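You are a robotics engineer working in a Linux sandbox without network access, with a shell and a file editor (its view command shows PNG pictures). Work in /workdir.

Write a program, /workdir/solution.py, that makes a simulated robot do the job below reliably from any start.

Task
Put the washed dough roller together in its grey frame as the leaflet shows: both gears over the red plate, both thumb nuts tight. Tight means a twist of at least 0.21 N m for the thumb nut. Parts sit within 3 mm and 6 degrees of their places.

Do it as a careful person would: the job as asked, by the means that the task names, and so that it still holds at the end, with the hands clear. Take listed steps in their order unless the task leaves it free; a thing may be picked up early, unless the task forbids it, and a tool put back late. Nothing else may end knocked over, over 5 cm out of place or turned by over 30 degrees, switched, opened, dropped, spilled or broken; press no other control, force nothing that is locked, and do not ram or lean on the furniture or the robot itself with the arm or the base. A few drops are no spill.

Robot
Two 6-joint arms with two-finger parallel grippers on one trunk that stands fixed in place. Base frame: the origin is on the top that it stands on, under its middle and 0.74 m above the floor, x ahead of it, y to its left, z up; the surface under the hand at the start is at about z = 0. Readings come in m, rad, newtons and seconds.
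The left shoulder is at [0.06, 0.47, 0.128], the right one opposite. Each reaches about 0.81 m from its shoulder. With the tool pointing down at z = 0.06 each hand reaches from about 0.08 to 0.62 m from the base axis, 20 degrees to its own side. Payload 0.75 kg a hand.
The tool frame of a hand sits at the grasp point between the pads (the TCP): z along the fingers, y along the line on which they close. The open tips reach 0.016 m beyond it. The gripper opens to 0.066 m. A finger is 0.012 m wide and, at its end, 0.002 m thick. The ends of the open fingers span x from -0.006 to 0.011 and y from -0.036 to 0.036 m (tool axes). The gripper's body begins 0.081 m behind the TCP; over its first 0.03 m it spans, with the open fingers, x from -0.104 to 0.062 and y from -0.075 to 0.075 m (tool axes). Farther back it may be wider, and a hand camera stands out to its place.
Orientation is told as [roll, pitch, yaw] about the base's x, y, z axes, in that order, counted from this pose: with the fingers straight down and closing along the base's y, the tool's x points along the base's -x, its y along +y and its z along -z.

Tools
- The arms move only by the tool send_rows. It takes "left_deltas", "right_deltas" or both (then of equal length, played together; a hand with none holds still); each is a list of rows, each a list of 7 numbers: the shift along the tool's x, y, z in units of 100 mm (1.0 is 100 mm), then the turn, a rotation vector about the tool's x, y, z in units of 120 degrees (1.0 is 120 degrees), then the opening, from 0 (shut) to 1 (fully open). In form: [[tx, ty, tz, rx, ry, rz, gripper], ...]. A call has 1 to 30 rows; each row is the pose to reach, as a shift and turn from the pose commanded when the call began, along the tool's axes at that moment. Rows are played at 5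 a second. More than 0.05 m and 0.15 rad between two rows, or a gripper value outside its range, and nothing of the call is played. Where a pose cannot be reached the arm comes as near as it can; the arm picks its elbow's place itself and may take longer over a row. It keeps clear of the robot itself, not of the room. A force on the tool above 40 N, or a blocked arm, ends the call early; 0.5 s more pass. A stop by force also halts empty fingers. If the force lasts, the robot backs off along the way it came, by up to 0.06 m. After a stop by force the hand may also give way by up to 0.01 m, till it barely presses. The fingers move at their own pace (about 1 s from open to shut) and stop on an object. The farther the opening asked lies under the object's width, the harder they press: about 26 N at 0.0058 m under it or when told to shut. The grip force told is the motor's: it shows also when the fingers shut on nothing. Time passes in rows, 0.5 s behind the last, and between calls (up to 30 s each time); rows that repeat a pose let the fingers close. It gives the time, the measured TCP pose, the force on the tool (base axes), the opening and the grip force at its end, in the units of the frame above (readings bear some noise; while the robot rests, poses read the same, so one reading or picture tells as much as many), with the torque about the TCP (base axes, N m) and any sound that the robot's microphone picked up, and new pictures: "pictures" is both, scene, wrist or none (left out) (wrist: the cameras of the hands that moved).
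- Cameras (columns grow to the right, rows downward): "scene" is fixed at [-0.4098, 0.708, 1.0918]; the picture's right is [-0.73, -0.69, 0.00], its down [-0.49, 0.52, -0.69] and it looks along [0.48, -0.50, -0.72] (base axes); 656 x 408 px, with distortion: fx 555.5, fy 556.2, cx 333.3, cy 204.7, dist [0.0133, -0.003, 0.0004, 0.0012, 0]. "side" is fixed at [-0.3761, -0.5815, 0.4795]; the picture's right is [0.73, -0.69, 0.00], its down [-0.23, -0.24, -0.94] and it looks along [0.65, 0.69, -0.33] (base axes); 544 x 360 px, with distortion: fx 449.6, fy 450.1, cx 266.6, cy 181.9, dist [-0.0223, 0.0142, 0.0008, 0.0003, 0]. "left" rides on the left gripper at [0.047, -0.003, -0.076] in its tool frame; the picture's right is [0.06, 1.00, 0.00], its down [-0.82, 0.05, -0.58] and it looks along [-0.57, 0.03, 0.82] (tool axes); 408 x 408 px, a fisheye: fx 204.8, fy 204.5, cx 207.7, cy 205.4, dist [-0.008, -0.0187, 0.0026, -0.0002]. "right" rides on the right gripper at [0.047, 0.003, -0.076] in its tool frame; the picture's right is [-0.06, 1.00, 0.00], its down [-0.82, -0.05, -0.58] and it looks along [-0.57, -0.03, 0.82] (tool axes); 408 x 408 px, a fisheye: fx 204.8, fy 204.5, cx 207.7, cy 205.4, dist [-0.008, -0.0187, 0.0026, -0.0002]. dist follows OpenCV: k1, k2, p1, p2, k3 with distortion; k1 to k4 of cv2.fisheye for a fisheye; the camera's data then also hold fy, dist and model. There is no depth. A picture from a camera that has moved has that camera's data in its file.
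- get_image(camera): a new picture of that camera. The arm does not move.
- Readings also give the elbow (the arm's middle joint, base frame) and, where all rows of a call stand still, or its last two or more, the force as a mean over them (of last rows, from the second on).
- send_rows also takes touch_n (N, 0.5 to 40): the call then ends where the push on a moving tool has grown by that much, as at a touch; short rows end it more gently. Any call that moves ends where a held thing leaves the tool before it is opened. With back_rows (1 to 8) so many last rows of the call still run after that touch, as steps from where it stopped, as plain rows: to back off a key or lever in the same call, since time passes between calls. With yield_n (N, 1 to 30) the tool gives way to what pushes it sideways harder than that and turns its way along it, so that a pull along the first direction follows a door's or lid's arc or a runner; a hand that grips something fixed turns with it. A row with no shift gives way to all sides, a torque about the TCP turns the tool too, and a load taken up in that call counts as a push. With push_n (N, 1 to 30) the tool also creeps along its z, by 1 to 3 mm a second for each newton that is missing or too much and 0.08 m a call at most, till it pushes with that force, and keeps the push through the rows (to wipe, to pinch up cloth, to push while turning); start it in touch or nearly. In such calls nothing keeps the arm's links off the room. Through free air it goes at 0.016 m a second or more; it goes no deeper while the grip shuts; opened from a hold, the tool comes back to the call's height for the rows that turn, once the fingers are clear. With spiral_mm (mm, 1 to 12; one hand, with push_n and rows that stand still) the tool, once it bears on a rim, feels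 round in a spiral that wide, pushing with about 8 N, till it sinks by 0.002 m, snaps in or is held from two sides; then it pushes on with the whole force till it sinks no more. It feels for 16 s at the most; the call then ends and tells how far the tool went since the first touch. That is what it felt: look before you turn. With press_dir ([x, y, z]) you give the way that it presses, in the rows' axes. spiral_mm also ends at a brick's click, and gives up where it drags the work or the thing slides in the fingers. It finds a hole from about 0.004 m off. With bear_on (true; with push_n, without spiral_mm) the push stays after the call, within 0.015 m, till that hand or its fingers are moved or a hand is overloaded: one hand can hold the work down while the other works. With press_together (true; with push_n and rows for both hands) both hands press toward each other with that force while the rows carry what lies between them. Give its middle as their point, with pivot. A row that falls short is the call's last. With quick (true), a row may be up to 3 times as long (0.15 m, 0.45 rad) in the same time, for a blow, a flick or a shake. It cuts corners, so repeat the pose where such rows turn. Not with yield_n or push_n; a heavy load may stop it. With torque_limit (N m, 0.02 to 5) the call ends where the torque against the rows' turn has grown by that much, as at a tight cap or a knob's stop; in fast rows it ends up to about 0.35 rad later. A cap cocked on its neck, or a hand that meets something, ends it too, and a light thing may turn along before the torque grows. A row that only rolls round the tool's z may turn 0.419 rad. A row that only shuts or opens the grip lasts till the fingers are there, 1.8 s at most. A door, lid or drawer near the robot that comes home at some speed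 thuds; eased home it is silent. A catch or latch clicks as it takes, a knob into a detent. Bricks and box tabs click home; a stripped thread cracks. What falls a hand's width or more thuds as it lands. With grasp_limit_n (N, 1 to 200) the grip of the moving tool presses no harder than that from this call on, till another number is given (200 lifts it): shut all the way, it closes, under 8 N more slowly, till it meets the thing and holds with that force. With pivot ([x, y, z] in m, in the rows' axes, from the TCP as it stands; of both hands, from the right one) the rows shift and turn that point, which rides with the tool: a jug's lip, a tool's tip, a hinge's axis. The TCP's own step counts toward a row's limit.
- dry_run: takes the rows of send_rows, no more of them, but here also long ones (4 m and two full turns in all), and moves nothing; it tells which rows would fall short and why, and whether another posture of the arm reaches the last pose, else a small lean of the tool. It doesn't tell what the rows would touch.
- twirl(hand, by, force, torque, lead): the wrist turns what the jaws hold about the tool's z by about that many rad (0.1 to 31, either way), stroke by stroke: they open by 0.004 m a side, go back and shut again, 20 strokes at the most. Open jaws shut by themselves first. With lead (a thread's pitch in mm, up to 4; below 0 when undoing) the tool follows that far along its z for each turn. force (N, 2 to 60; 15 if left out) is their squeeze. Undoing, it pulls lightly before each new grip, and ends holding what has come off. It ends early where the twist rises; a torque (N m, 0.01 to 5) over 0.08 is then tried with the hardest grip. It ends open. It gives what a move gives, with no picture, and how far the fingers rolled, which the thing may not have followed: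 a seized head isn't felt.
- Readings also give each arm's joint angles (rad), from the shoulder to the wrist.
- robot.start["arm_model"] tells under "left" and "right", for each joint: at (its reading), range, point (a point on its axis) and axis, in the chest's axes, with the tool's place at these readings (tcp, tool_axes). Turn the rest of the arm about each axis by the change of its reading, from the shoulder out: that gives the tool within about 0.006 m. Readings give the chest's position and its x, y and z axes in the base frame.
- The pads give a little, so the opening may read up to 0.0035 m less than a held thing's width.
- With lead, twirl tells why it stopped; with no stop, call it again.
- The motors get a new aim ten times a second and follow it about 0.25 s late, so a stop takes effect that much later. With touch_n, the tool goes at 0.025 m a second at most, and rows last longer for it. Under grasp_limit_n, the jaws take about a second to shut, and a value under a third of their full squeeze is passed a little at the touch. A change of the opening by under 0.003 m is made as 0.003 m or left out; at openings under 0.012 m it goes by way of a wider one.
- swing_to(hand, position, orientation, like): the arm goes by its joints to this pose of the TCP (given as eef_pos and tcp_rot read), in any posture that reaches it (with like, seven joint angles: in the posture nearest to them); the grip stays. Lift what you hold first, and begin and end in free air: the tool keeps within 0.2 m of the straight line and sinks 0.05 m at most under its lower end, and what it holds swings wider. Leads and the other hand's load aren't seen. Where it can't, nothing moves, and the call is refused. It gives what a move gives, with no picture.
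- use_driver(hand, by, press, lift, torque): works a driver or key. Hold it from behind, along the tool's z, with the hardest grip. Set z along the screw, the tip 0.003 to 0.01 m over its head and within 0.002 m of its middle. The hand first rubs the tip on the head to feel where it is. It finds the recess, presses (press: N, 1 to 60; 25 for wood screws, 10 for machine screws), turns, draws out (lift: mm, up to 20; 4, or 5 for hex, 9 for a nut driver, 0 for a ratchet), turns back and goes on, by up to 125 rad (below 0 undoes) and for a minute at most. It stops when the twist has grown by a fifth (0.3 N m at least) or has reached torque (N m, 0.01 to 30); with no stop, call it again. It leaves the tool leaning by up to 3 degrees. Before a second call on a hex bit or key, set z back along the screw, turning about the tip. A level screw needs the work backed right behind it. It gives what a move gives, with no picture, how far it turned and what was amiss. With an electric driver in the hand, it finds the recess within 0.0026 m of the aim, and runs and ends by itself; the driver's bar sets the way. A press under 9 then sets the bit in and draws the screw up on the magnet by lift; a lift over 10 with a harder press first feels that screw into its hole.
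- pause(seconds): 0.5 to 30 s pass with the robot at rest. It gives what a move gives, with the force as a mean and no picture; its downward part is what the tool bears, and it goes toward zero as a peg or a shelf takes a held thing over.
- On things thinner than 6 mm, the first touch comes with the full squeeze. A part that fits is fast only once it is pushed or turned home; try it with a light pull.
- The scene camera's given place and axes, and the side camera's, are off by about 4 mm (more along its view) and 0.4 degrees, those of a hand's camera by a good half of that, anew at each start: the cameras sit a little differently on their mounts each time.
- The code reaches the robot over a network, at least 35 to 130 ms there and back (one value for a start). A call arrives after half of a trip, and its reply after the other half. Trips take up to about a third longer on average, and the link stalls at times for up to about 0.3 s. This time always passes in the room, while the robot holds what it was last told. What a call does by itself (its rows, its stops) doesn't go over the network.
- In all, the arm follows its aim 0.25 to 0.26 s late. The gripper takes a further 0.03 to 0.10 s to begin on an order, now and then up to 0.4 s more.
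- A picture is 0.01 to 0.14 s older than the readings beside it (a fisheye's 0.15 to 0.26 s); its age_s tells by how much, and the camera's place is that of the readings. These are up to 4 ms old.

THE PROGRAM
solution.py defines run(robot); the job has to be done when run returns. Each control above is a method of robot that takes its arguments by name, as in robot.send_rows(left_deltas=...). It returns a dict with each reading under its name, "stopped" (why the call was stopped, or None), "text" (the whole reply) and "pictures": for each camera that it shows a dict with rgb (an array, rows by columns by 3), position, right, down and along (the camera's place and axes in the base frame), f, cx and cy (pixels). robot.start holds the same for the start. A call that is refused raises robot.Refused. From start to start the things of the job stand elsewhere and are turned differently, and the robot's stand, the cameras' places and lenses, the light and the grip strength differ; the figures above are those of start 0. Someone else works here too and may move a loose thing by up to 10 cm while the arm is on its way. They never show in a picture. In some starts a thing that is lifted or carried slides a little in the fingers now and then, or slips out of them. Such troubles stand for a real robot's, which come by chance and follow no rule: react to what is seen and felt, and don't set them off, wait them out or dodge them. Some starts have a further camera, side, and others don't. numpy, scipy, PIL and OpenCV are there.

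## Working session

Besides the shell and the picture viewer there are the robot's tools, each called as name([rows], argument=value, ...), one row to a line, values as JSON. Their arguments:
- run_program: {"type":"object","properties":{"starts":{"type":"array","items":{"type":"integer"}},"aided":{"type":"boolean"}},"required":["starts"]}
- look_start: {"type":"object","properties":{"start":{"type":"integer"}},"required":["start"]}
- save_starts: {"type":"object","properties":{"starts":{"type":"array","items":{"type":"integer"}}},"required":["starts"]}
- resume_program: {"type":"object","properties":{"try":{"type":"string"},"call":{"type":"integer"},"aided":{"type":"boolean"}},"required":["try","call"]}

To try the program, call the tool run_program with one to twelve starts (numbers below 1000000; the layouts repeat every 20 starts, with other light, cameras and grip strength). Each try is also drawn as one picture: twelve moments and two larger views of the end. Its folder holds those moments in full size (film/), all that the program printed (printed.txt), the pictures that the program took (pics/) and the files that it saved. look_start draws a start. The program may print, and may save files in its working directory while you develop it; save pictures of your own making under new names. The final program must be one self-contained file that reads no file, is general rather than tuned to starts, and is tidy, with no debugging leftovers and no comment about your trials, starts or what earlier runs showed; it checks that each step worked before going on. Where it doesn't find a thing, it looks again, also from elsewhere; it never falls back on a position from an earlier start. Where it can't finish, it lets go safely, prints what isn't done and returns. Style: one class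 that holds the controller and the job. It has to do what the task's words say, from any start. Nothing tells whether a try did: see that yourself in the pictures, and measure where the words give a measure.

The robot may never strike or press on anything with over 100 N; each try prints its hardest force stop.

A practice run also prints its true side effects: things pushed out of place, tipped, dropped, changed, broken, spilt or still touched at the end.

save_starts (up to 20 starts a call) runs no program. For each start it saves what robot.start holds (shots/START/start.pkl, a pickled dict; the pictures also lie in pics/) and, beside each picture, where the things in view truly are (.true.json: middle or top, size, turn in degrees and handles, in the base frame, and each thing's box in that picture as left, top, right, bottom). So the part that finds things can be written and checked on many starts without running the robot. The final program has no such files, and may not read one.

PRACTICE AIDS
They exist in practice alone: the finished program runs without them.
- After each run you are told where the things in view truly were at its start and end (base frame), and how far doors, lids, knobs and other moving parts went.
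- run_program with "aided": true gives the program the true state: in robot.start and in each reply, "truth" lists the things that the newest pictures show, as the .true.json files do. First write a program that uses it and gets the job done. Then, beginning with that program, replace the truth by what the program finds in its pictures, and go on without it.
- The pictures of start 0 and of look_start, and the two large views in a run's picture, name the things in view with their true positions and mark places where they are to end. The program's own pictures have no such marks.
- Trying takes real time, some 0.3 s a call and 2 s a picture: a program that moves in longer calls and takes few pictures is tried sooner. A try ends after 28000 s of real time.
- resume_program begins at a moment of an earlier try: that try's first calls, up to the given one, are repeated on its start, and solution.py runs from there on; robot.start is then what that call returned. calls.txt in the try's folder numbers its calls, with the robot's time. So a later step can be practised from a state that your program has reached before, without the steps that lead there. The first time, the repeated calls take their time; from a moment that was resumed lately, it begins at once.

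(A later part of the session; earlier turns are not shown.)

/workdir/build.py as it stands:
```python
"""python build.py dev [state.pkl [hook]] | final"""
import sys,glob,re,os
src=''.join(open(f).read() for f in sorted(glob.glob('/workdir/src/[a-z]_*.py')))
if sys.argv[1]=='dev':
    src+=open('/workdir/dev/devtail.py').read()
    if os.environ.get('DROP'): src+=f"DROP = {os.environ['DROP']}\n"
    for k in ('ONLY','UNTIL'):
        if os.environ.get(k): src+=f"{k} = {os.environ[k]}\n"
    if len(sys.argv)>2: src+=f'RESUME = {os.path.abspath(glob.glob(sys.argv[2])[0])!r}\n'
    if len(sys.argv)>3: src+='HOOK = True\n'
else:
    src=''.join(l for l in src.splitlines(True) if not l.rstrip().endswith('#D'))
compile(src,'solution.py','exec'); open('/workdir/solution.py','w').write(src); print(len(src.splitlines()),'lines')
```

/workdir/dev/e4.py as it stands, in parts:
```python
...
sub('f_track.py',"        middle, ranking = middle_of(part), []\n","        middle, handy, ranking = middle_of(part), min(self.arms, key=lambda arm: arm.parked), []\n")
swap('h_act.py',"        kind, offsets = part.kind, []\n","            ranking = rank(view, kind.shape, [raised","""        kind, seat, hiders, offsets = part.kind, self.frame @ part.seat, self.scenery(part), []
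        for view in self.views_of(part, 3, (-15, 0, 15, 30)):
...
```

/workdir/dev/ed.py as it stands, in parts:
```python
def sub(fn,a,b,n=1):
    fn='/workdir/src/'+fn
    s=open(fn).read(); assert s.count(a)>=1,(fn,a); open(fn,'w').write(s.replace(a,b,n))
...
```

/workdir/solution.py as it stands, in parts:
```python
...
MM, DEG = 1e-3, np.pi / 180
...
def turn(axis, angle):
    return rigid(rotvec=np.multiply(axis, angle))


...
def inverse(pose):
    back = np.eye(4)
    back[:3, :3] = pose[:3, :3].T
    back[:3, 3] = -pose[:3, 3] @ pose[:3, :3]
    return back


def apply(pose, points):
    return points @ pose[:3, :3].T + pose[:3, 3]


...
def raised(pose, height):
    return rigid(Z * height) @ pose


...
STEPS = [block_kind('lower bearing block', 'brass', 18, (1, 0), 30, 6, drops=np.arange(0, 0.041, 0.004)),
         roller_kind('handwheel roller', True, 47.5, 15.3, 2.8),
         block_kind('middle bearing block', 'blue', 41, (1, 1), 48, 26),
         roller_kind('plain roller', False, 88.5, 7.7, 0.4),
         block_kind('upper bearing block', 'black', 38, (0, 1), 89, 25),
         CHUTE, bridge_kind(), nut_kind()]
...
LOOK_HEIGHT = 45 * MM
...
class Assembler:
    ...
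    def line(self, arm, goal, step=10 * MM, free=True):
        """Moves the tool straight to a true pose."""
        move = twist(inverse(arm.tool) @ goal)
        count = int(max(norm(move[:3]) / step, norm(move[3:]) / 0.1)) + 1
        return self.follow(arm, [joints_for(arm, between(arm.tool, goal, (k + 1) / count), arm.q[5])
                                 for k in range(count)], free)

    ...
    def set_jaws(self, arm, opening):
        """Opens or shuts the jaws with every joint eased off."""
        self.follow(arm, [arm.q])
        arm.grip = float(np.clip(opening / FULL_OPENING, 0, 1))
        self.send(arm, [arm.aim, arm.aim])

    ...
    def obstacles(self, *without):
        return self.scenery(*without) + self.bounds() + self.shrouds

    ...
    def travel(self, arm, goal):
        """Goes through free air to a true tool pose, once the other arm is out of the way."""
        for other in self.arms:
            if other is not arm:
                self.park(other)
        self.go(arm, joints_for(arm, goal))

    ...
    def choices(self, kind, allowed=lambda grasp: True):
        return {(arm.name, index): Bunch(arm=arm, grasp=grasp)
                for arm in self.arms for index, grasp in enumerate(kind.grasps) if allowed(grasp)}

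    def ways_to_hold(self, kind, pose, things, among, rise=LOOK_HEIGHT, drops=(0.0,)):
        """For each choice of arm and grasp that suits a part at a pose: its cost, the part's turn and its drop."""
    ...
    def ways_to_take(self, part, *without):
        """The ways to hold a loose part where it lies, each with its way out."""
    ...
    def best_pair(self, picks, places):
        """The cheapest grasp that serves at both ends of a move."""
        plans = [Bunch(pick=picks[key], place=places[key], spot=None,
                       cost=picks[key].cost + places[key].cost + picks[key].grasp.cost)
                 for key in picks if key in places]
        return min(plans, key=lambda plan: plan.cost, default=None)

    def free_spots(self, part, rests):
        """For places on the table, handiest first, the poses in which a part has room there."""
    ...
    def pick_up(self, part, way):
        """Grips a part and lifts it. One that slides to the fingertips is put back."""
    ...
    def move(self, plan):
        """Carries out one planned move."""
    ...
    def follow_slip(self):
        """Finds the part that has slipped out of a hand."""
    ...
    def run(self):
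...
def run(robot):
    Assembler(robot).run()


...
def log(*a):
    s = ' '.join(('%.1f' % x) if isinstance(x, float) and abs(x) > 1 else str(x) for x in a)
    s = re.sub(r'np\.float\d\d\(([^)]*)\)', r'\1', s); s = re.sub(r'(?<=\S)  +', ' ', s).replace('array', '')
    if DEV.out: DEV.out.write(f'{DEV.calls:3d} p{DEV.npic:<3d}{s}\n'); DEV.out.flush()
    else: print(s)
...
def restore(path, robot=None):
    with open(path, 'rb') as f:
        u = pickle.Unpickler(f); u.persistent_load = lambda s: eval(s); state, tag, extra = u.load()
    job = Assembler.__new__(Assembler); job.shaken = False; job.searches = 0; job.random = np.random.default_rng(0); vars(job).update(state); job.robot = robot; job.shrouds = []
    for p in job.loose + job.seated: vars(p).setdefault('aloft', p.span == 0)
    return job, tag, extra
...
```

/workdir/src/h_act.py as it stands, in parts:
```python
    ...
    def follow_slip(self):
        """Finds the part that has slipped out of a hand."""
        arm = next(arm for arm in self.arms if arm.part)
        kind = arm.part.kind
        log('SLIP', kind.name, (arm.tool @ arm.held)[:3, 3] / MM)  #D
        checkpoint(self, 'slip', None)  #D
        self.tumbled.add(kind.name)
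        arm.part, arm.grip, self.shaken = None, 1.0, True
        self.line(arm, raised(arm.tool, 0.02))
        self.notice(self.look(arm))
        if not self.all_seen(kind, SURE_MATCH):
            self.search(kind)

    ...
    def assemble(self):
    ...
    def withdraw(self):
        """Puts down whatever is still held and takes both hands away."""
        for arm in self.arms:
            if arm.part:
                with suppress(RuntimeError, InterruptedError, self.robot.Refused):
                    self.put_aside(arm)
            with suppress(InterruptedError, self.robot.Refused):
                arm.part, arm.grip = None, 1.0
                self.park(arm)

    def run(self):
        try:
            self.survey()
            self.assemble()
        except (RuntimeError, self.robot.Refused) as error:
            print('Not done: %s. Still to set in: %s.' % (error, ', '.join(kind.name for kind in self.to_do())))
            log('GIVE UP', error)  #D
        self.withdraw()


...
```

resume_program(try="028_start136", call=298, aided=true)

```text
start 136: the program ran to its end; ended at 581 s after 0 calls; force stops 0; side effects: none; picture: runs/034_start136/film.png
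truly, at the start (base frame, m): lower bearing block middle [0.383, -0.365, 0.009], turned 101.0 degrees; lower bearing block middle [0.176, -0.245, 0.009], turned -5.0 degrees; middle bearing block middle [0.087, 0.026, 0.021], turned -26.0 degrees; middle bearing block middle [0.368, -0.097, 0.021], turned -87.0 degrees; upper bearing block middle [0.202, -0.151, 0.019], turned 171.0 degrees; upper bearing block middle [0.079, -0.133, 0.019], turned -24.0 degrees; handwheel roller middle [0.135, 0.246, 0.036], turned -91.0 degrees; plain roller middle [0.225, 0.253, 0.036], turned -91.0 degrees; dough chute middle [0.335, 0.206, 0.017], turned 61.0 degrees; dough chute middle [0.477, -0.267, 0.017], turned -27.0 degrees; bridge bar middle [0.365, 0.033, 0.006], turned -93.0 degrees; thumb nut middle [0.466, 0.306, 0.008], turned 150.0 degrees; thumb nut middle [0.339, -0.164, 0.008], turned 33.0 degrees; dough roller leaflet middle [0.523, 0.038, 0.133], turned -89.0 degrees; roller rest middle [0.18, 0.259, 0.02], turned -91.0 degrees
truly, at the end (base frame, m): lower bearing block middle [0.22, 0.085, 0.039], turned -90.0 degrees; lower bearing block middle [0.22, -0.045, 0.039], turned -90.0 degrees; middle bearing block middle [0.22, 0.085, 0.069], turned -90.0 degrees; middle bearing block middle [0.22, -0.045, 0.069], turned 90.0 degrees; upper bearing block middle [0.22, -0.045, 0.108], turned -90.0 degrees; upper bearing block middle [0.22, 0.085, 0.108], turned 90.0 degrees; handwheel roller middle [0.22, 0.005, 0.048], turned -90.0 degrees; plain roller middle [0.22, 0.014, 0.089], turned -90.0 degrees; dough chute middle [0.273, 0.02, 0.063], turned -90.0 degrees; dough chute middle [0.167, 0.02, 0.063], turned -90.0 degrees; bridge bar middle [0.365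, 0.033, 0.006], turned -93.0 degrees; thumb nut middle [0.466, 0.306, 0.008], turned 150.0 degrees; thumb nut middle [0.339, -0.164, 0.008], turned 33.0 degrees; roller rest middle [0.18, 0.259, 0.02], turned -91.0 degrees; dough roller leaflet middle [0.523, 0.038, 0.133], turned -89.0 degrees
Traceback (most recent call last):
  File "solution.py", line 2390, in run
    exec(open('/workdir/dev/hook.py').read(), globals()); hook(job, tag, extra); return
                                                          ~~~~^^^^^^^^^^^^^^^^^
  File "<string>", line 13, in hook
AttributeError: 'NoneType' object has no attribute 'pick'

calls 298 pics 0 cpu 1
```

```bash
cd /workdir && cut -c1-180 runs/034_*/log.txt | grep -v 'settle\|CHECKPOINT\|rise\|pressed\|  frame'
```

```text
298 p0  HOOK 0 None
298 p0  Traceback (most recent call last):
  File "solution.py", line 2390, in run
    exec(open('/workdir/dev/hook.py').read(), globals()); hook(job, tag, extra); return
                                                          ~~~~^^^^^^^^^^^^^^^^^
  File "<string>", line 13, in hook
AttributeError: 'NoneType' object has no attribute 'pick'
```

```bash
cd /workdir && cat > dev/hook.py <<'EOF'
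def tip_plan(job, part, picks):
    kind = part.kind; best = None
    picks = {k: w for k, w in picks.items() if w.grasp.width < 0.026}
    if not picks: return None
    rest = turn(X, 118 * DEG); rest = raised(rest, 0.004 - apply(rest, kind.shape.corners)[:, 2].min())
    for poses in itertools.islice(job.free_spots(part, [rest]), 5):
        for pose in poses:
            plan = job.best_pair(picks, job.ways_to_hold(kind, pose, job.obstacles(part), picks))
            if plan and (best is None or plan.cost < best.cost):
                plan.spot = pose; best = plan
    return best
def first_plan(job, part):
    kind = part.kind; picks = job.ways_to_take(part)
    for poses in itertools.islice(job.free_spots(part, kind.rests[:1]), 10):
        for pose in poses:
            plan = job.best_pair(picks, job.ways_to_hold(kind, pose, job.obstacles(part), picks))
            if plan and tip_plan(job, part, job.ways_to_hold(kind, pose, job.obstacles(part), job.choices(kind))):
                plan.spot, plan.part = pose, part
                return plan
def hook(job, tag, extra):
    kind = STEPS[6]
    part = next(p for p in job.loose if p.kind is kind)
    job.move(first_plan(job, part))
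    best = tip_plan(job, part, job.ways_to_take(part))
    log('HOOK', best and best.cost)
    arm = best.pick.arm
    assert job.pick_up(part, best.pick)
    goal = best.spot @ best.place.alike @ inverse(arm.held)
    job.travel(arm, raised(goal, LOOK_HEIGHT)); job.line(arm, raised(goal, 0.012))
    part, arm.part = arm.part, None; job.set_jaws(arm, arm.width + 0.03); arm.part = part
    job.follow_slip()
    job.run()
EOF
cat dev/lib.py | head -30
cd dev && cat > t62.py <<'EOF'
from lib import *
import solution as S
exec(open('/workdir/dev/hook.py').read(), vars(S))
job,tag,extra=S.restore('/workdir/runs/028_start136/state_298_plan.pkl')
part=next(p for p in job.loose if p.kind is S.STEPS[6])
p=S.first_plan(job,part); print(p and p.spot)
EOF
python t62.py
```

```text
"""dev access to the final-style sources"""
import sys,glob,os,pickle,json,time
_src=''.join(open(f).read() for f in sorted(glob.glob('/workdir/src/[a-z]_*.py')))
_src+=open('/workdir/dev/devtail.py').read()
open('/tmp/all_src.py','w').write(_src)
exec(compile(_src,'/tmp/all_src.py','exec'))
np.set_printoptions(suppress=True,precision=2,linewidth=170)
def shot(n): return pickle.load(open(f'/workdir/shots/{n}/start.pkl','rb'))
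def truth(n): return json.load(open(f'/workdir/shots/{n}/all.json'))
def overlay(view,things=(),scale=2,gamma=.7,hiders=(),pts=(),label=None,box_=None):
    im=(255*(np.clip(view.rgb,0,255)/255)**gamma).astype(np.uint8)
    im=cv2.resize(im,None,fx=scale,fy=scale,interpolation=cv2.INTER_CUBIC)
    cols=[(255,0,0),(0,255,255),(255,0,255),(0,255,0),(255,255,0),(0,0,255)]
    P=[apply(p,s.points[visible_edges(view,s,p,[h for h in hiders if h[1] is not p],700)[0]]) for s,p in things]+list(pts)
    for i,X_ in enumerate(P):
        if len(X_):
            for u in (project(view,X_)+.5)*scale-.5:
                if abs(u).max()<9999: cv2.circle(im,(int(u[0]*8),int(u[1]*8)),min(7,max(1,int(scale*2.5))),cols[i%6],-1,cv2.LINE_AA,3)
    if box_ is not None:
        x0,y0,x1,y1=[int(v*scale) for v in box_]; im=np.ascontiguousarray(im[y0:y1,x0:x1])
    if label is not None: cv2.putText(im,str(label),(4,16),0,.55,(0,0,0),3); cv2.putText(im,str(label),(4,16),0,.55,(255,255,0),1)
    return im
def sheet(ims,fn='/workdir/v/a.png',cols=3,scale=1):
    h=max(i.shape[0] for i in ims); w=max(i.shape[1] for i in ims)
    o=[np.pad(i,((0,h-i.shape[0]),(0,w-i.shape[1]),(0,0))) for i in ims]
    while len(o)%cols: o.append(o[0]*0)
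    im=np.vstack([np.hstack(o[i:i+cols]) for i in range(0,len(o),cols)])
    if scale!=1: im=cv2.resize(im,None,fx=scale,fy=scale,interpolation=cv2.INTER_AREA)
    cv2.imwrite(fn,im[:,:,::-1])

None
```

```bash
cd /workdir && sed -i 's/118 \* DEG/107 * DEG/' dev/hook.py && cd dev && python t62.py
```

```text
None
```

```bash
cd /workdir/dev && cat t60.py; timeout 500 python t60.py '[6]' 1 4
```

```text
"""offline: can every kind be brought to its seat from every resting pose at random spots"""
from lib import *
import lib
lib.log=lambda *a:None
rng=np.random.default_rng(int(sys.argv[2]) if len(sys.argv)>2 else 0)
N=int(sys.argv[3]) if len(sys.argv)>3 else 3
states={}
for run in sorted(glob.glob('/workdir/runs/02[68]_*')):
    for f in glob.glob(run+'/state_*_plan.pkl'):
        job,_,_=restore(f); states.setdefault([k is job.to_do()[0] for k in STEPS].index(True),[]).append(f)
for k in eval(sys.argv[1]):
    kind=STEPS[k]
    for r,rest in list(enumerate(kind.rests))[(len(kind.rests)>1):]:
        out=[]
        for n in range(N):
            f=rng.choice(states[k]); job,_,_=restore(f)
            parts=[p for p in job.loose if p.kind is kind]
            if not parts: continue
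            part=parts[0]
            for p in parts[1:]: job.unlist(p)
            while 1:
                a=rng.uniform(0,6.28); pose=rigid(job.frame[:3,3]+rng.uniform(.1,.33)*np.array([np.cos(a),np.sin(a),0]),Z*rng.uniform(0,6.28))@rest
                if clearance(apply(pose,kind.skin),job.obstacles(part))>.002 and pose[0,3]>.03: break
            part.pose=pose; job.tumbled.add(kind.name); t=time.time(); seq=''
            for step in range(8):
                plan=job.plan(kind)
                if not plan: seq+='X'; break
                if plan.spot is None: seq+='S'; break
                plan.part.pose=plan.spot@plan.place.alike; seq+=('%d'%round(slant(kind,part.pose)/1.57)) if plan.part is part else 'n'
            out.append(f"{seq}({time.time()-t:.0f}s)"+('' if seq[-1]=='S' else f" {f[14:]} {twist(pose)[:2]/MM} end {part.pose[:2,3]/MM}"))
        print(kind.name,r,rest[2,:3].round(),*out,flush=True)
bridge bar 1 [ 0.  1.  0.] 10S(26s) 0S(8s) 10S(20s)
bridge bar 2 [ 0.  0. -1.] 10S(8s) 210S(25s) 110S(37s) 10S(8s)
```

```bash
cd /workdir && python - <<'EOF'
s=open('dev/hook.py').read()
s=s.replace('def tip_plan(job, part, picks):','def tip_plan(job, part, picks, angle=90):').replace('107 * DEG','angle * DEG').replace('0.004 - apply','0.0 - apply')
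s=s.replace("""    best = tip_plan(job, part, job.ways_to_take(part))
""","""    best = tip_plan(job, part, job.ways_to_take(part)); best.part = part
    job.move(best)
    best = tip_plan(job, part, job.ways_to_take(part), 130)
""")
open('dev/hook.py','w').write(s)
EOF
cd dev && python t62.py
```

```text
[[-0.5 -0.9  0.   0.1]
 [ 0.9 -0.5  0.  -0.2]
 [ 0.   0.   1.   0. ]
 [ 0.   0.   0.   1. ]]
```

resume_program(try="028_start136", call=298, aided=true)

```text
start 136: the program ran to its end; ended at 1343 s after 501 calls; force stops 0; side effects: none; picture: runs/035_start136/film.png
truly, at the start (base frame, m): lower bearing block middle [0.383, -0.365, 0.009], turned 101.0 degrees; lower bearing block middle [0.176, -0.245, 0.009], turned -5.0 degrees; middle bearing block middle [0.087, 0.026, 0.021], turned -26.0 degrees; middle bearing block middle [0.368, -0.097, 0.021], turned -87.0 degrees; upper bearing block middle [0.202, -0.151, 0.019], turned 171.0 degrees; upper bearing block middle [0.079, -0.133, 0.019], turned -24.0 degrees; handwheel roller middle [0.135, 0.246, 0.036], turned -91.0 degrees; plain roller middle [0.225, 0.253, 0.036], turned -91.0 degrees; dough chute middle [0.335, 0.206, 0.017], turned 61.0 degrees; dough chute middle [0.477, -0.267, 0.017], turned -27.0 degrees; bridge bar middle [0.365, 0.033, 0.006], turned -93.0 degrees; thumb nut middle [0.466, 0.306, 0.008], turned 150.0 degrees; thumb nut middle [0.339, -0.164, 0.008], turned 33.0 degrees; dough roller leaflet middle [0.523, 0.038, 0.133], turned -89.0 degrees; roller rest middle [0.18, 0.259, 0.02], turned -91.0 degrees
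truly, at the end (base frame, m): lower bearing block middle [0.22, 0.085, 0.039], turned -90.0 degrees; middle bearing block middle [0.22, 0.085, 0.069], turned -90.0 degrees; middle bearing block middle [0.22, -0.045, 0.069], turned 90.0 degrees; upper bearing block middle [0.22, -0.045, 0.108], turned -90.0 degrees; upper bearing block middle [0.22, 0.085, 0.108], turned 90.0 degrees; handwheel roller middle [0.22, 0.005, 0.048], turned -90.0 degrees; plain roller middle [0.22, 0.014, 0.089], turned -90.0 degrees; dough chute middle [0.273, 0.02, 0.063], turned -90.0 degrees; dough chute middle [0.167, 0.02, 0.063], turned -90.0 degrees; bridge bar middle [0.22, 0.021, 0.134], turned 90.0 degrees; thumb nut middle [0.193, 0.085, 0.148], turned 16.0 degrees; thumb nut middle [0.247, -0.045, 0.148], turned -161.0 degrees; roller rest middle [0.18, 0.259, 0.02], turned -91.0 degrees
calls 799 pics 40 cpu 83
```

```bash
cd /workdir && cut -c1-180 runs/035_*/log.txt | grep -v 'settle\|CHECKPOINT\|rise\|pressed\|  frame'
```

```text
301 p1    close look 0.64 [-1. -1.4 -0. -0. -0. -0.2] z -0.4
306 p1    gripped 27.5 [ 0.3 0.2 -1.7 0.1 -0.4 -0.2]
308 p2    held 0.79 0.34 0.75 [-0. 0. -0.3 -0.2 -0.2 0.2] w 27.5
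311 p3    held 0.84 0.95 0.75 [-0.2 0. 0. 0.2 0.1 0.1] w 27.5
313 p3    set down [-0.5 0.3 0.7 0.2 0.3 0.2]
318 p4    close look 0.8 [-1.2 0.3 0. 0. -0. -0.4] z -1.3
324 p4    gripped 23.7 [-0.1 0. -1.1 -0.2 0. -0. ]
326 p5    held 0.8 0.68 0.84 [ 0.5 -0.1 -0.1 -0.1 -0.4 0.1] w 23.7
329 p6    held 0.83 0.9 0.85 [-0.2 0.2 -0.6 0.4 0.6 0. ] w 23.7
331 p6    set down [-1.1 -2.4 -0.6 -0.9 0.1 0.2]
334 p6  HOOK 8.6
336 p7    close look 0.59 [ 1.3 0. -1.3 0. 0.1 0. ] z -1.0
341 p7    gripped 23.7 [-0.2 0.1 -0.8 0.3 -0. 0.1]
343 p8    held 0.74 0.95 0.71 [ 1. 0. -2.4 1. -1.4 0.3] w 23.7
347 p8  SLIP bridge bar [ 98.4 -177. 48.8]
356 p12   check dough chute 0.8 0.98 0.8 0.98 [-0.2 -0. 0.1 -0. 0.1 0.2]
358 p13   check dough chute 0.79 0.86 0.79 0.86 [-0.6 0.4 0.5 0.2 0. 0.3]
358 p13 PLAN bridge bar right from [ 104. -195.1 12. ] to [ 0. 0.] via (([ 94.8, -183. ]), ([ 0., 1., 0.])) cost 93.2=2.1+1.8+8.0 tilt 40 drop 0.0
361 p14   close look 0.67 [ 2.1 -0.6 0. 0. 0. 0. ] z -0.6
366 p14   gripped 23.7 [ 0.3 -0.1 -1.2 -0.1 -0.3 -0.3]
368 p15   held 0.81 0.43 0.85 [ 0.1 0.3 0.2 -0.1 0. 0.2] w 23.7
371 p16   held 0.83 0.95 0.85 [-0.2 -0.3 -0.5 -1. 0.3 0.6] w 23.7
373 p16   set down [-1. -1.1 1.4 -0.6 0.3 -0.1]
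376 p16 PLAN bridge bar right from [ 94.8 -183. 38. ] to [ 0. 0.] via (([ 100., -180.]), ([ 0., 0., 1.])) cost 17.8=7.7+2.0+8.0 tilt 50 drop 0.0
380 p17   close look 0.82 [ 3.6 0. 1.7 -0. 0.2 -0. ] z -1.2
385 p17   gripped 23.7 [ 0.1 1. 0.7 0.6 -0.4 -0.1]
387 p18   held 0.81 0.95 0.83 [-1.1 0. -0.7 0.5 0.9 -0.3] w 23.7
390 p19   held 0.82 0.93 0.84 [-0. -0.1 0.8 -0.1 0.3 0. ] w 23.7
392 p19   set down [ 0.1 -0.9 0.4 -0.2 0.3 -0.4]
395 p19 PLAN bridge bar right from [ 365.2 3. 38. ] to [ 0. 0.] via (([ 100., -180.]), ([ 0., 0., 1.])) cost 22.0=11.8+2.0+8.0 tilt 50 drop 0.0
397 p20   close look 0.72 [-1.1 0. 0.7 0. 0.5 0. ] z -0.6
397 p20 PLAN bridge bar right from [ 364.1 3.6 38. ] to [ 0. 0.] via (([ 94.8, -183. ]), ([ 0., 1., 0.])) cost 8.2=0.1+0.1+8.0 tilt 10 drop 0.0
399 p21   close look 0.68 [-1.5 0. -0.2 -0. -0.3 -0. ] z 0.4
404 p21   gripped 23.7 [-0.2 0.1 -1.1 0. -0.1 -0.1]
406 p22   held 0.81 0.99 0.74 [-0.8 -0.1 0.5 -0.3 -0.5 0. ] w 23.7
409 p23   held 0.85 0.96 0.74 [-0.2 -0.1 0.3 -0. 0.1 -0.1] w 23.7
411 p23   set down [-0.2 -0.3 1.3 -0. 0.1 0.2]
414 p23 PLAN bridge bar right from [ 94.8 -183. 38. ] to [ 0. 0.] via (([ 100., -180.]), ([ 0., 0., 1.])) cost 17.8=7.7+2.0+8.0 tilt 50 drop 0.0
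416 p24   close look 0.82 [ 1.4 0. 1.9 -0. -0. -0. ] z -1.1
421 p24   gripped 23.7 [-0.5 0.1 -0.6 0.2 0.2 0.2]
423 p25   held 0.82 0.95 0.85 [-0.7 0.1 -1. 0.2 0.2 -0.3] w 23.7
426 p26   held 0.79 0.69 0.85 [ 0.2 -0.1 0.5 -0.2 -0.5 0. ] w 23.7
428 p26   set down [ 0.1 -1.3 1.6 -0.3 0.2 -0.1]
431 p26 PLAN bridge bar right from [ 100. -180. 0.] to [ 0. 0.] via None cost 0.2=0.1+0.1+0.0 tilt 10 drop 0.0
433 p27   close look 0.67 [ 2.1 0. 0. -0. -0. -0. ] z -0.7
438 p27   gripped 27.5 [-0.2 0.4 0.3 0.4 0.2 -0.1]
440 p28   held 0.85 0.95 0.65 [-0.4 0.1 -0.5 0.1 -0.7 0.2] w 27.5
442 p29   held 0.83 0.85 0.65 [ 0. -0. 0. 0.1 0. 0. ] w 27.5
444 p29   entered [ -0. 0.4 -15.6 0.1 0. -0. ] entry 28.0
446 p29   seated [-0.1 -0.1 -1.1 -0.5 0.1 0.2]
451 p30   check bridge bar 0.8 0.94 0.8 0.78 [-1. 0.1 0.4 -0. 0.4 0.2]
451 p30 PLAN thumb nut right from [ 334.9 -166.5 -0. ] to [ 65. 27.] via None cost 1.0=0.0+1.0+0.0 tilt 0 drop 0.0
453 p31   close look 0.77 [ 0.8 -2.8 -0. 0. -0. -0.3] z 0.2
458 p31   gripped 27.0 [ 0.7 0.3 0.6 0.4 -0.6 0.4]
460 p32   held 0.77 0.92 0.79 [-1.4 0.3 -0.2 -0.2 0.1 0.4] w 27.0
463 p33   held 0.8 0.94 0.71 [ 0.1 -0.1 -0.2 0.4 1. -0. ] w 27.0
467 p33   entered [ 0.5 -0.4 -5.2 -0.2 0.1 -0.3] entry 16.0
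626 p33   screwed 0.322 base 0.076 h -2.4 strained 0.3
631 p34   check thumb nut 0.75 0.84 0.75 1.0 [-0.6 -0.2 0.2 0. 1.1 -0.1]
631 p34 PLAN thumb nut left from [ 468.4 300.4 0. ] to [-65. -27.] via None cost 2.4=1.4+1.0+0.0 tilt 0 drop 0.0
634 p35   close look 0.82 [ 1.8 -0.2 -0. 0. 0. 0.9] z 0.3
639 p35   gripped 27.0 [-0.2 0. -0.6 -0. -0. 0.3]
641 p36   held 0.81 0.92 0.72 [-2.8 0.4 0.2 0.6 1.4 -0.1] w 27.0
643 p37   held 0.75 0.94 0.72 [ 0.1 -0.1 -0.2 0.3 0.2 0.1] w 27.0
645 p37   entered [-0.1 -0.7 -6.8 -0.2 -0.2 0. ] entry 16.0
787 p37   screwed 0.323 base 0.062 h -0.78 strained 0.3
792 p38   check thumb nut 0.74 0.78 0.74 1.0 [-0.4 -0.1 0.8 -0.9 0.4 0.1]
794 p39   check dough chute 0.8 0.97 0.8 1.0 [ 0.3 0. 0.3 -0.1 -0. 0.2]
797 p40   check dough chute 0.71 0.96 0.71 1.0 [-0.3 -0.6 0.6 0.4 -0.3 -0.2]
```

```bash
cd /workdir/dev && cat ed.py && python - <<'EOF'
from ed import *
sub('h_act.py',"""            with suppress(InterruptedError, self.robot.Refused):
""","""            with suppress(RuntimeError, self.robot.Refused):
""")
sub('h_act.py',"""            self.assemble()
        except (RuntimeError, self.robot.Refused) as error:
""","""            self.assemble()
            twists = ' and '.join('%.2f' % part.twist for part in self.seated if part.kind.pitch)
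            print('Done. The thumb nuts took %s N m.' % twists)
        except (RuntimeError, ValueError, self.robot.Refused) as error:
""")
sub('h_act.py',"""            log('GIVE UP', error)  #D
""","""            log('GIVE UP', traceback.format_exc()[-600:])  #D
""")
sub('h_act.py',"""        log('SLIP', kind.name""","""        print('A %s slipped out of the fingers.' % kind.name)
        log('SLIP', kind.name""")
sub('h_act.py',"""print('A %s slipped""","""print('The %s slipped""")
EOF
cd .. && python build.py dev
```

```text
def sub(fn,a,b,n=1):
    fn='/workdir/src/'+fn
    s=open(fn).read(); assert s.count(a)>=1,(fn,a); open(fn,'w').write(s.replace(a,b,n))
def cut(fn,a,b):
    s=open('/workdir/src/'+fn).read(); i=s.index(a); return s[i:s.index(b,i+1)]
def swap(fn,a,b,new): sub(fn,cut(fn,a,b),new)
2406 lines
```

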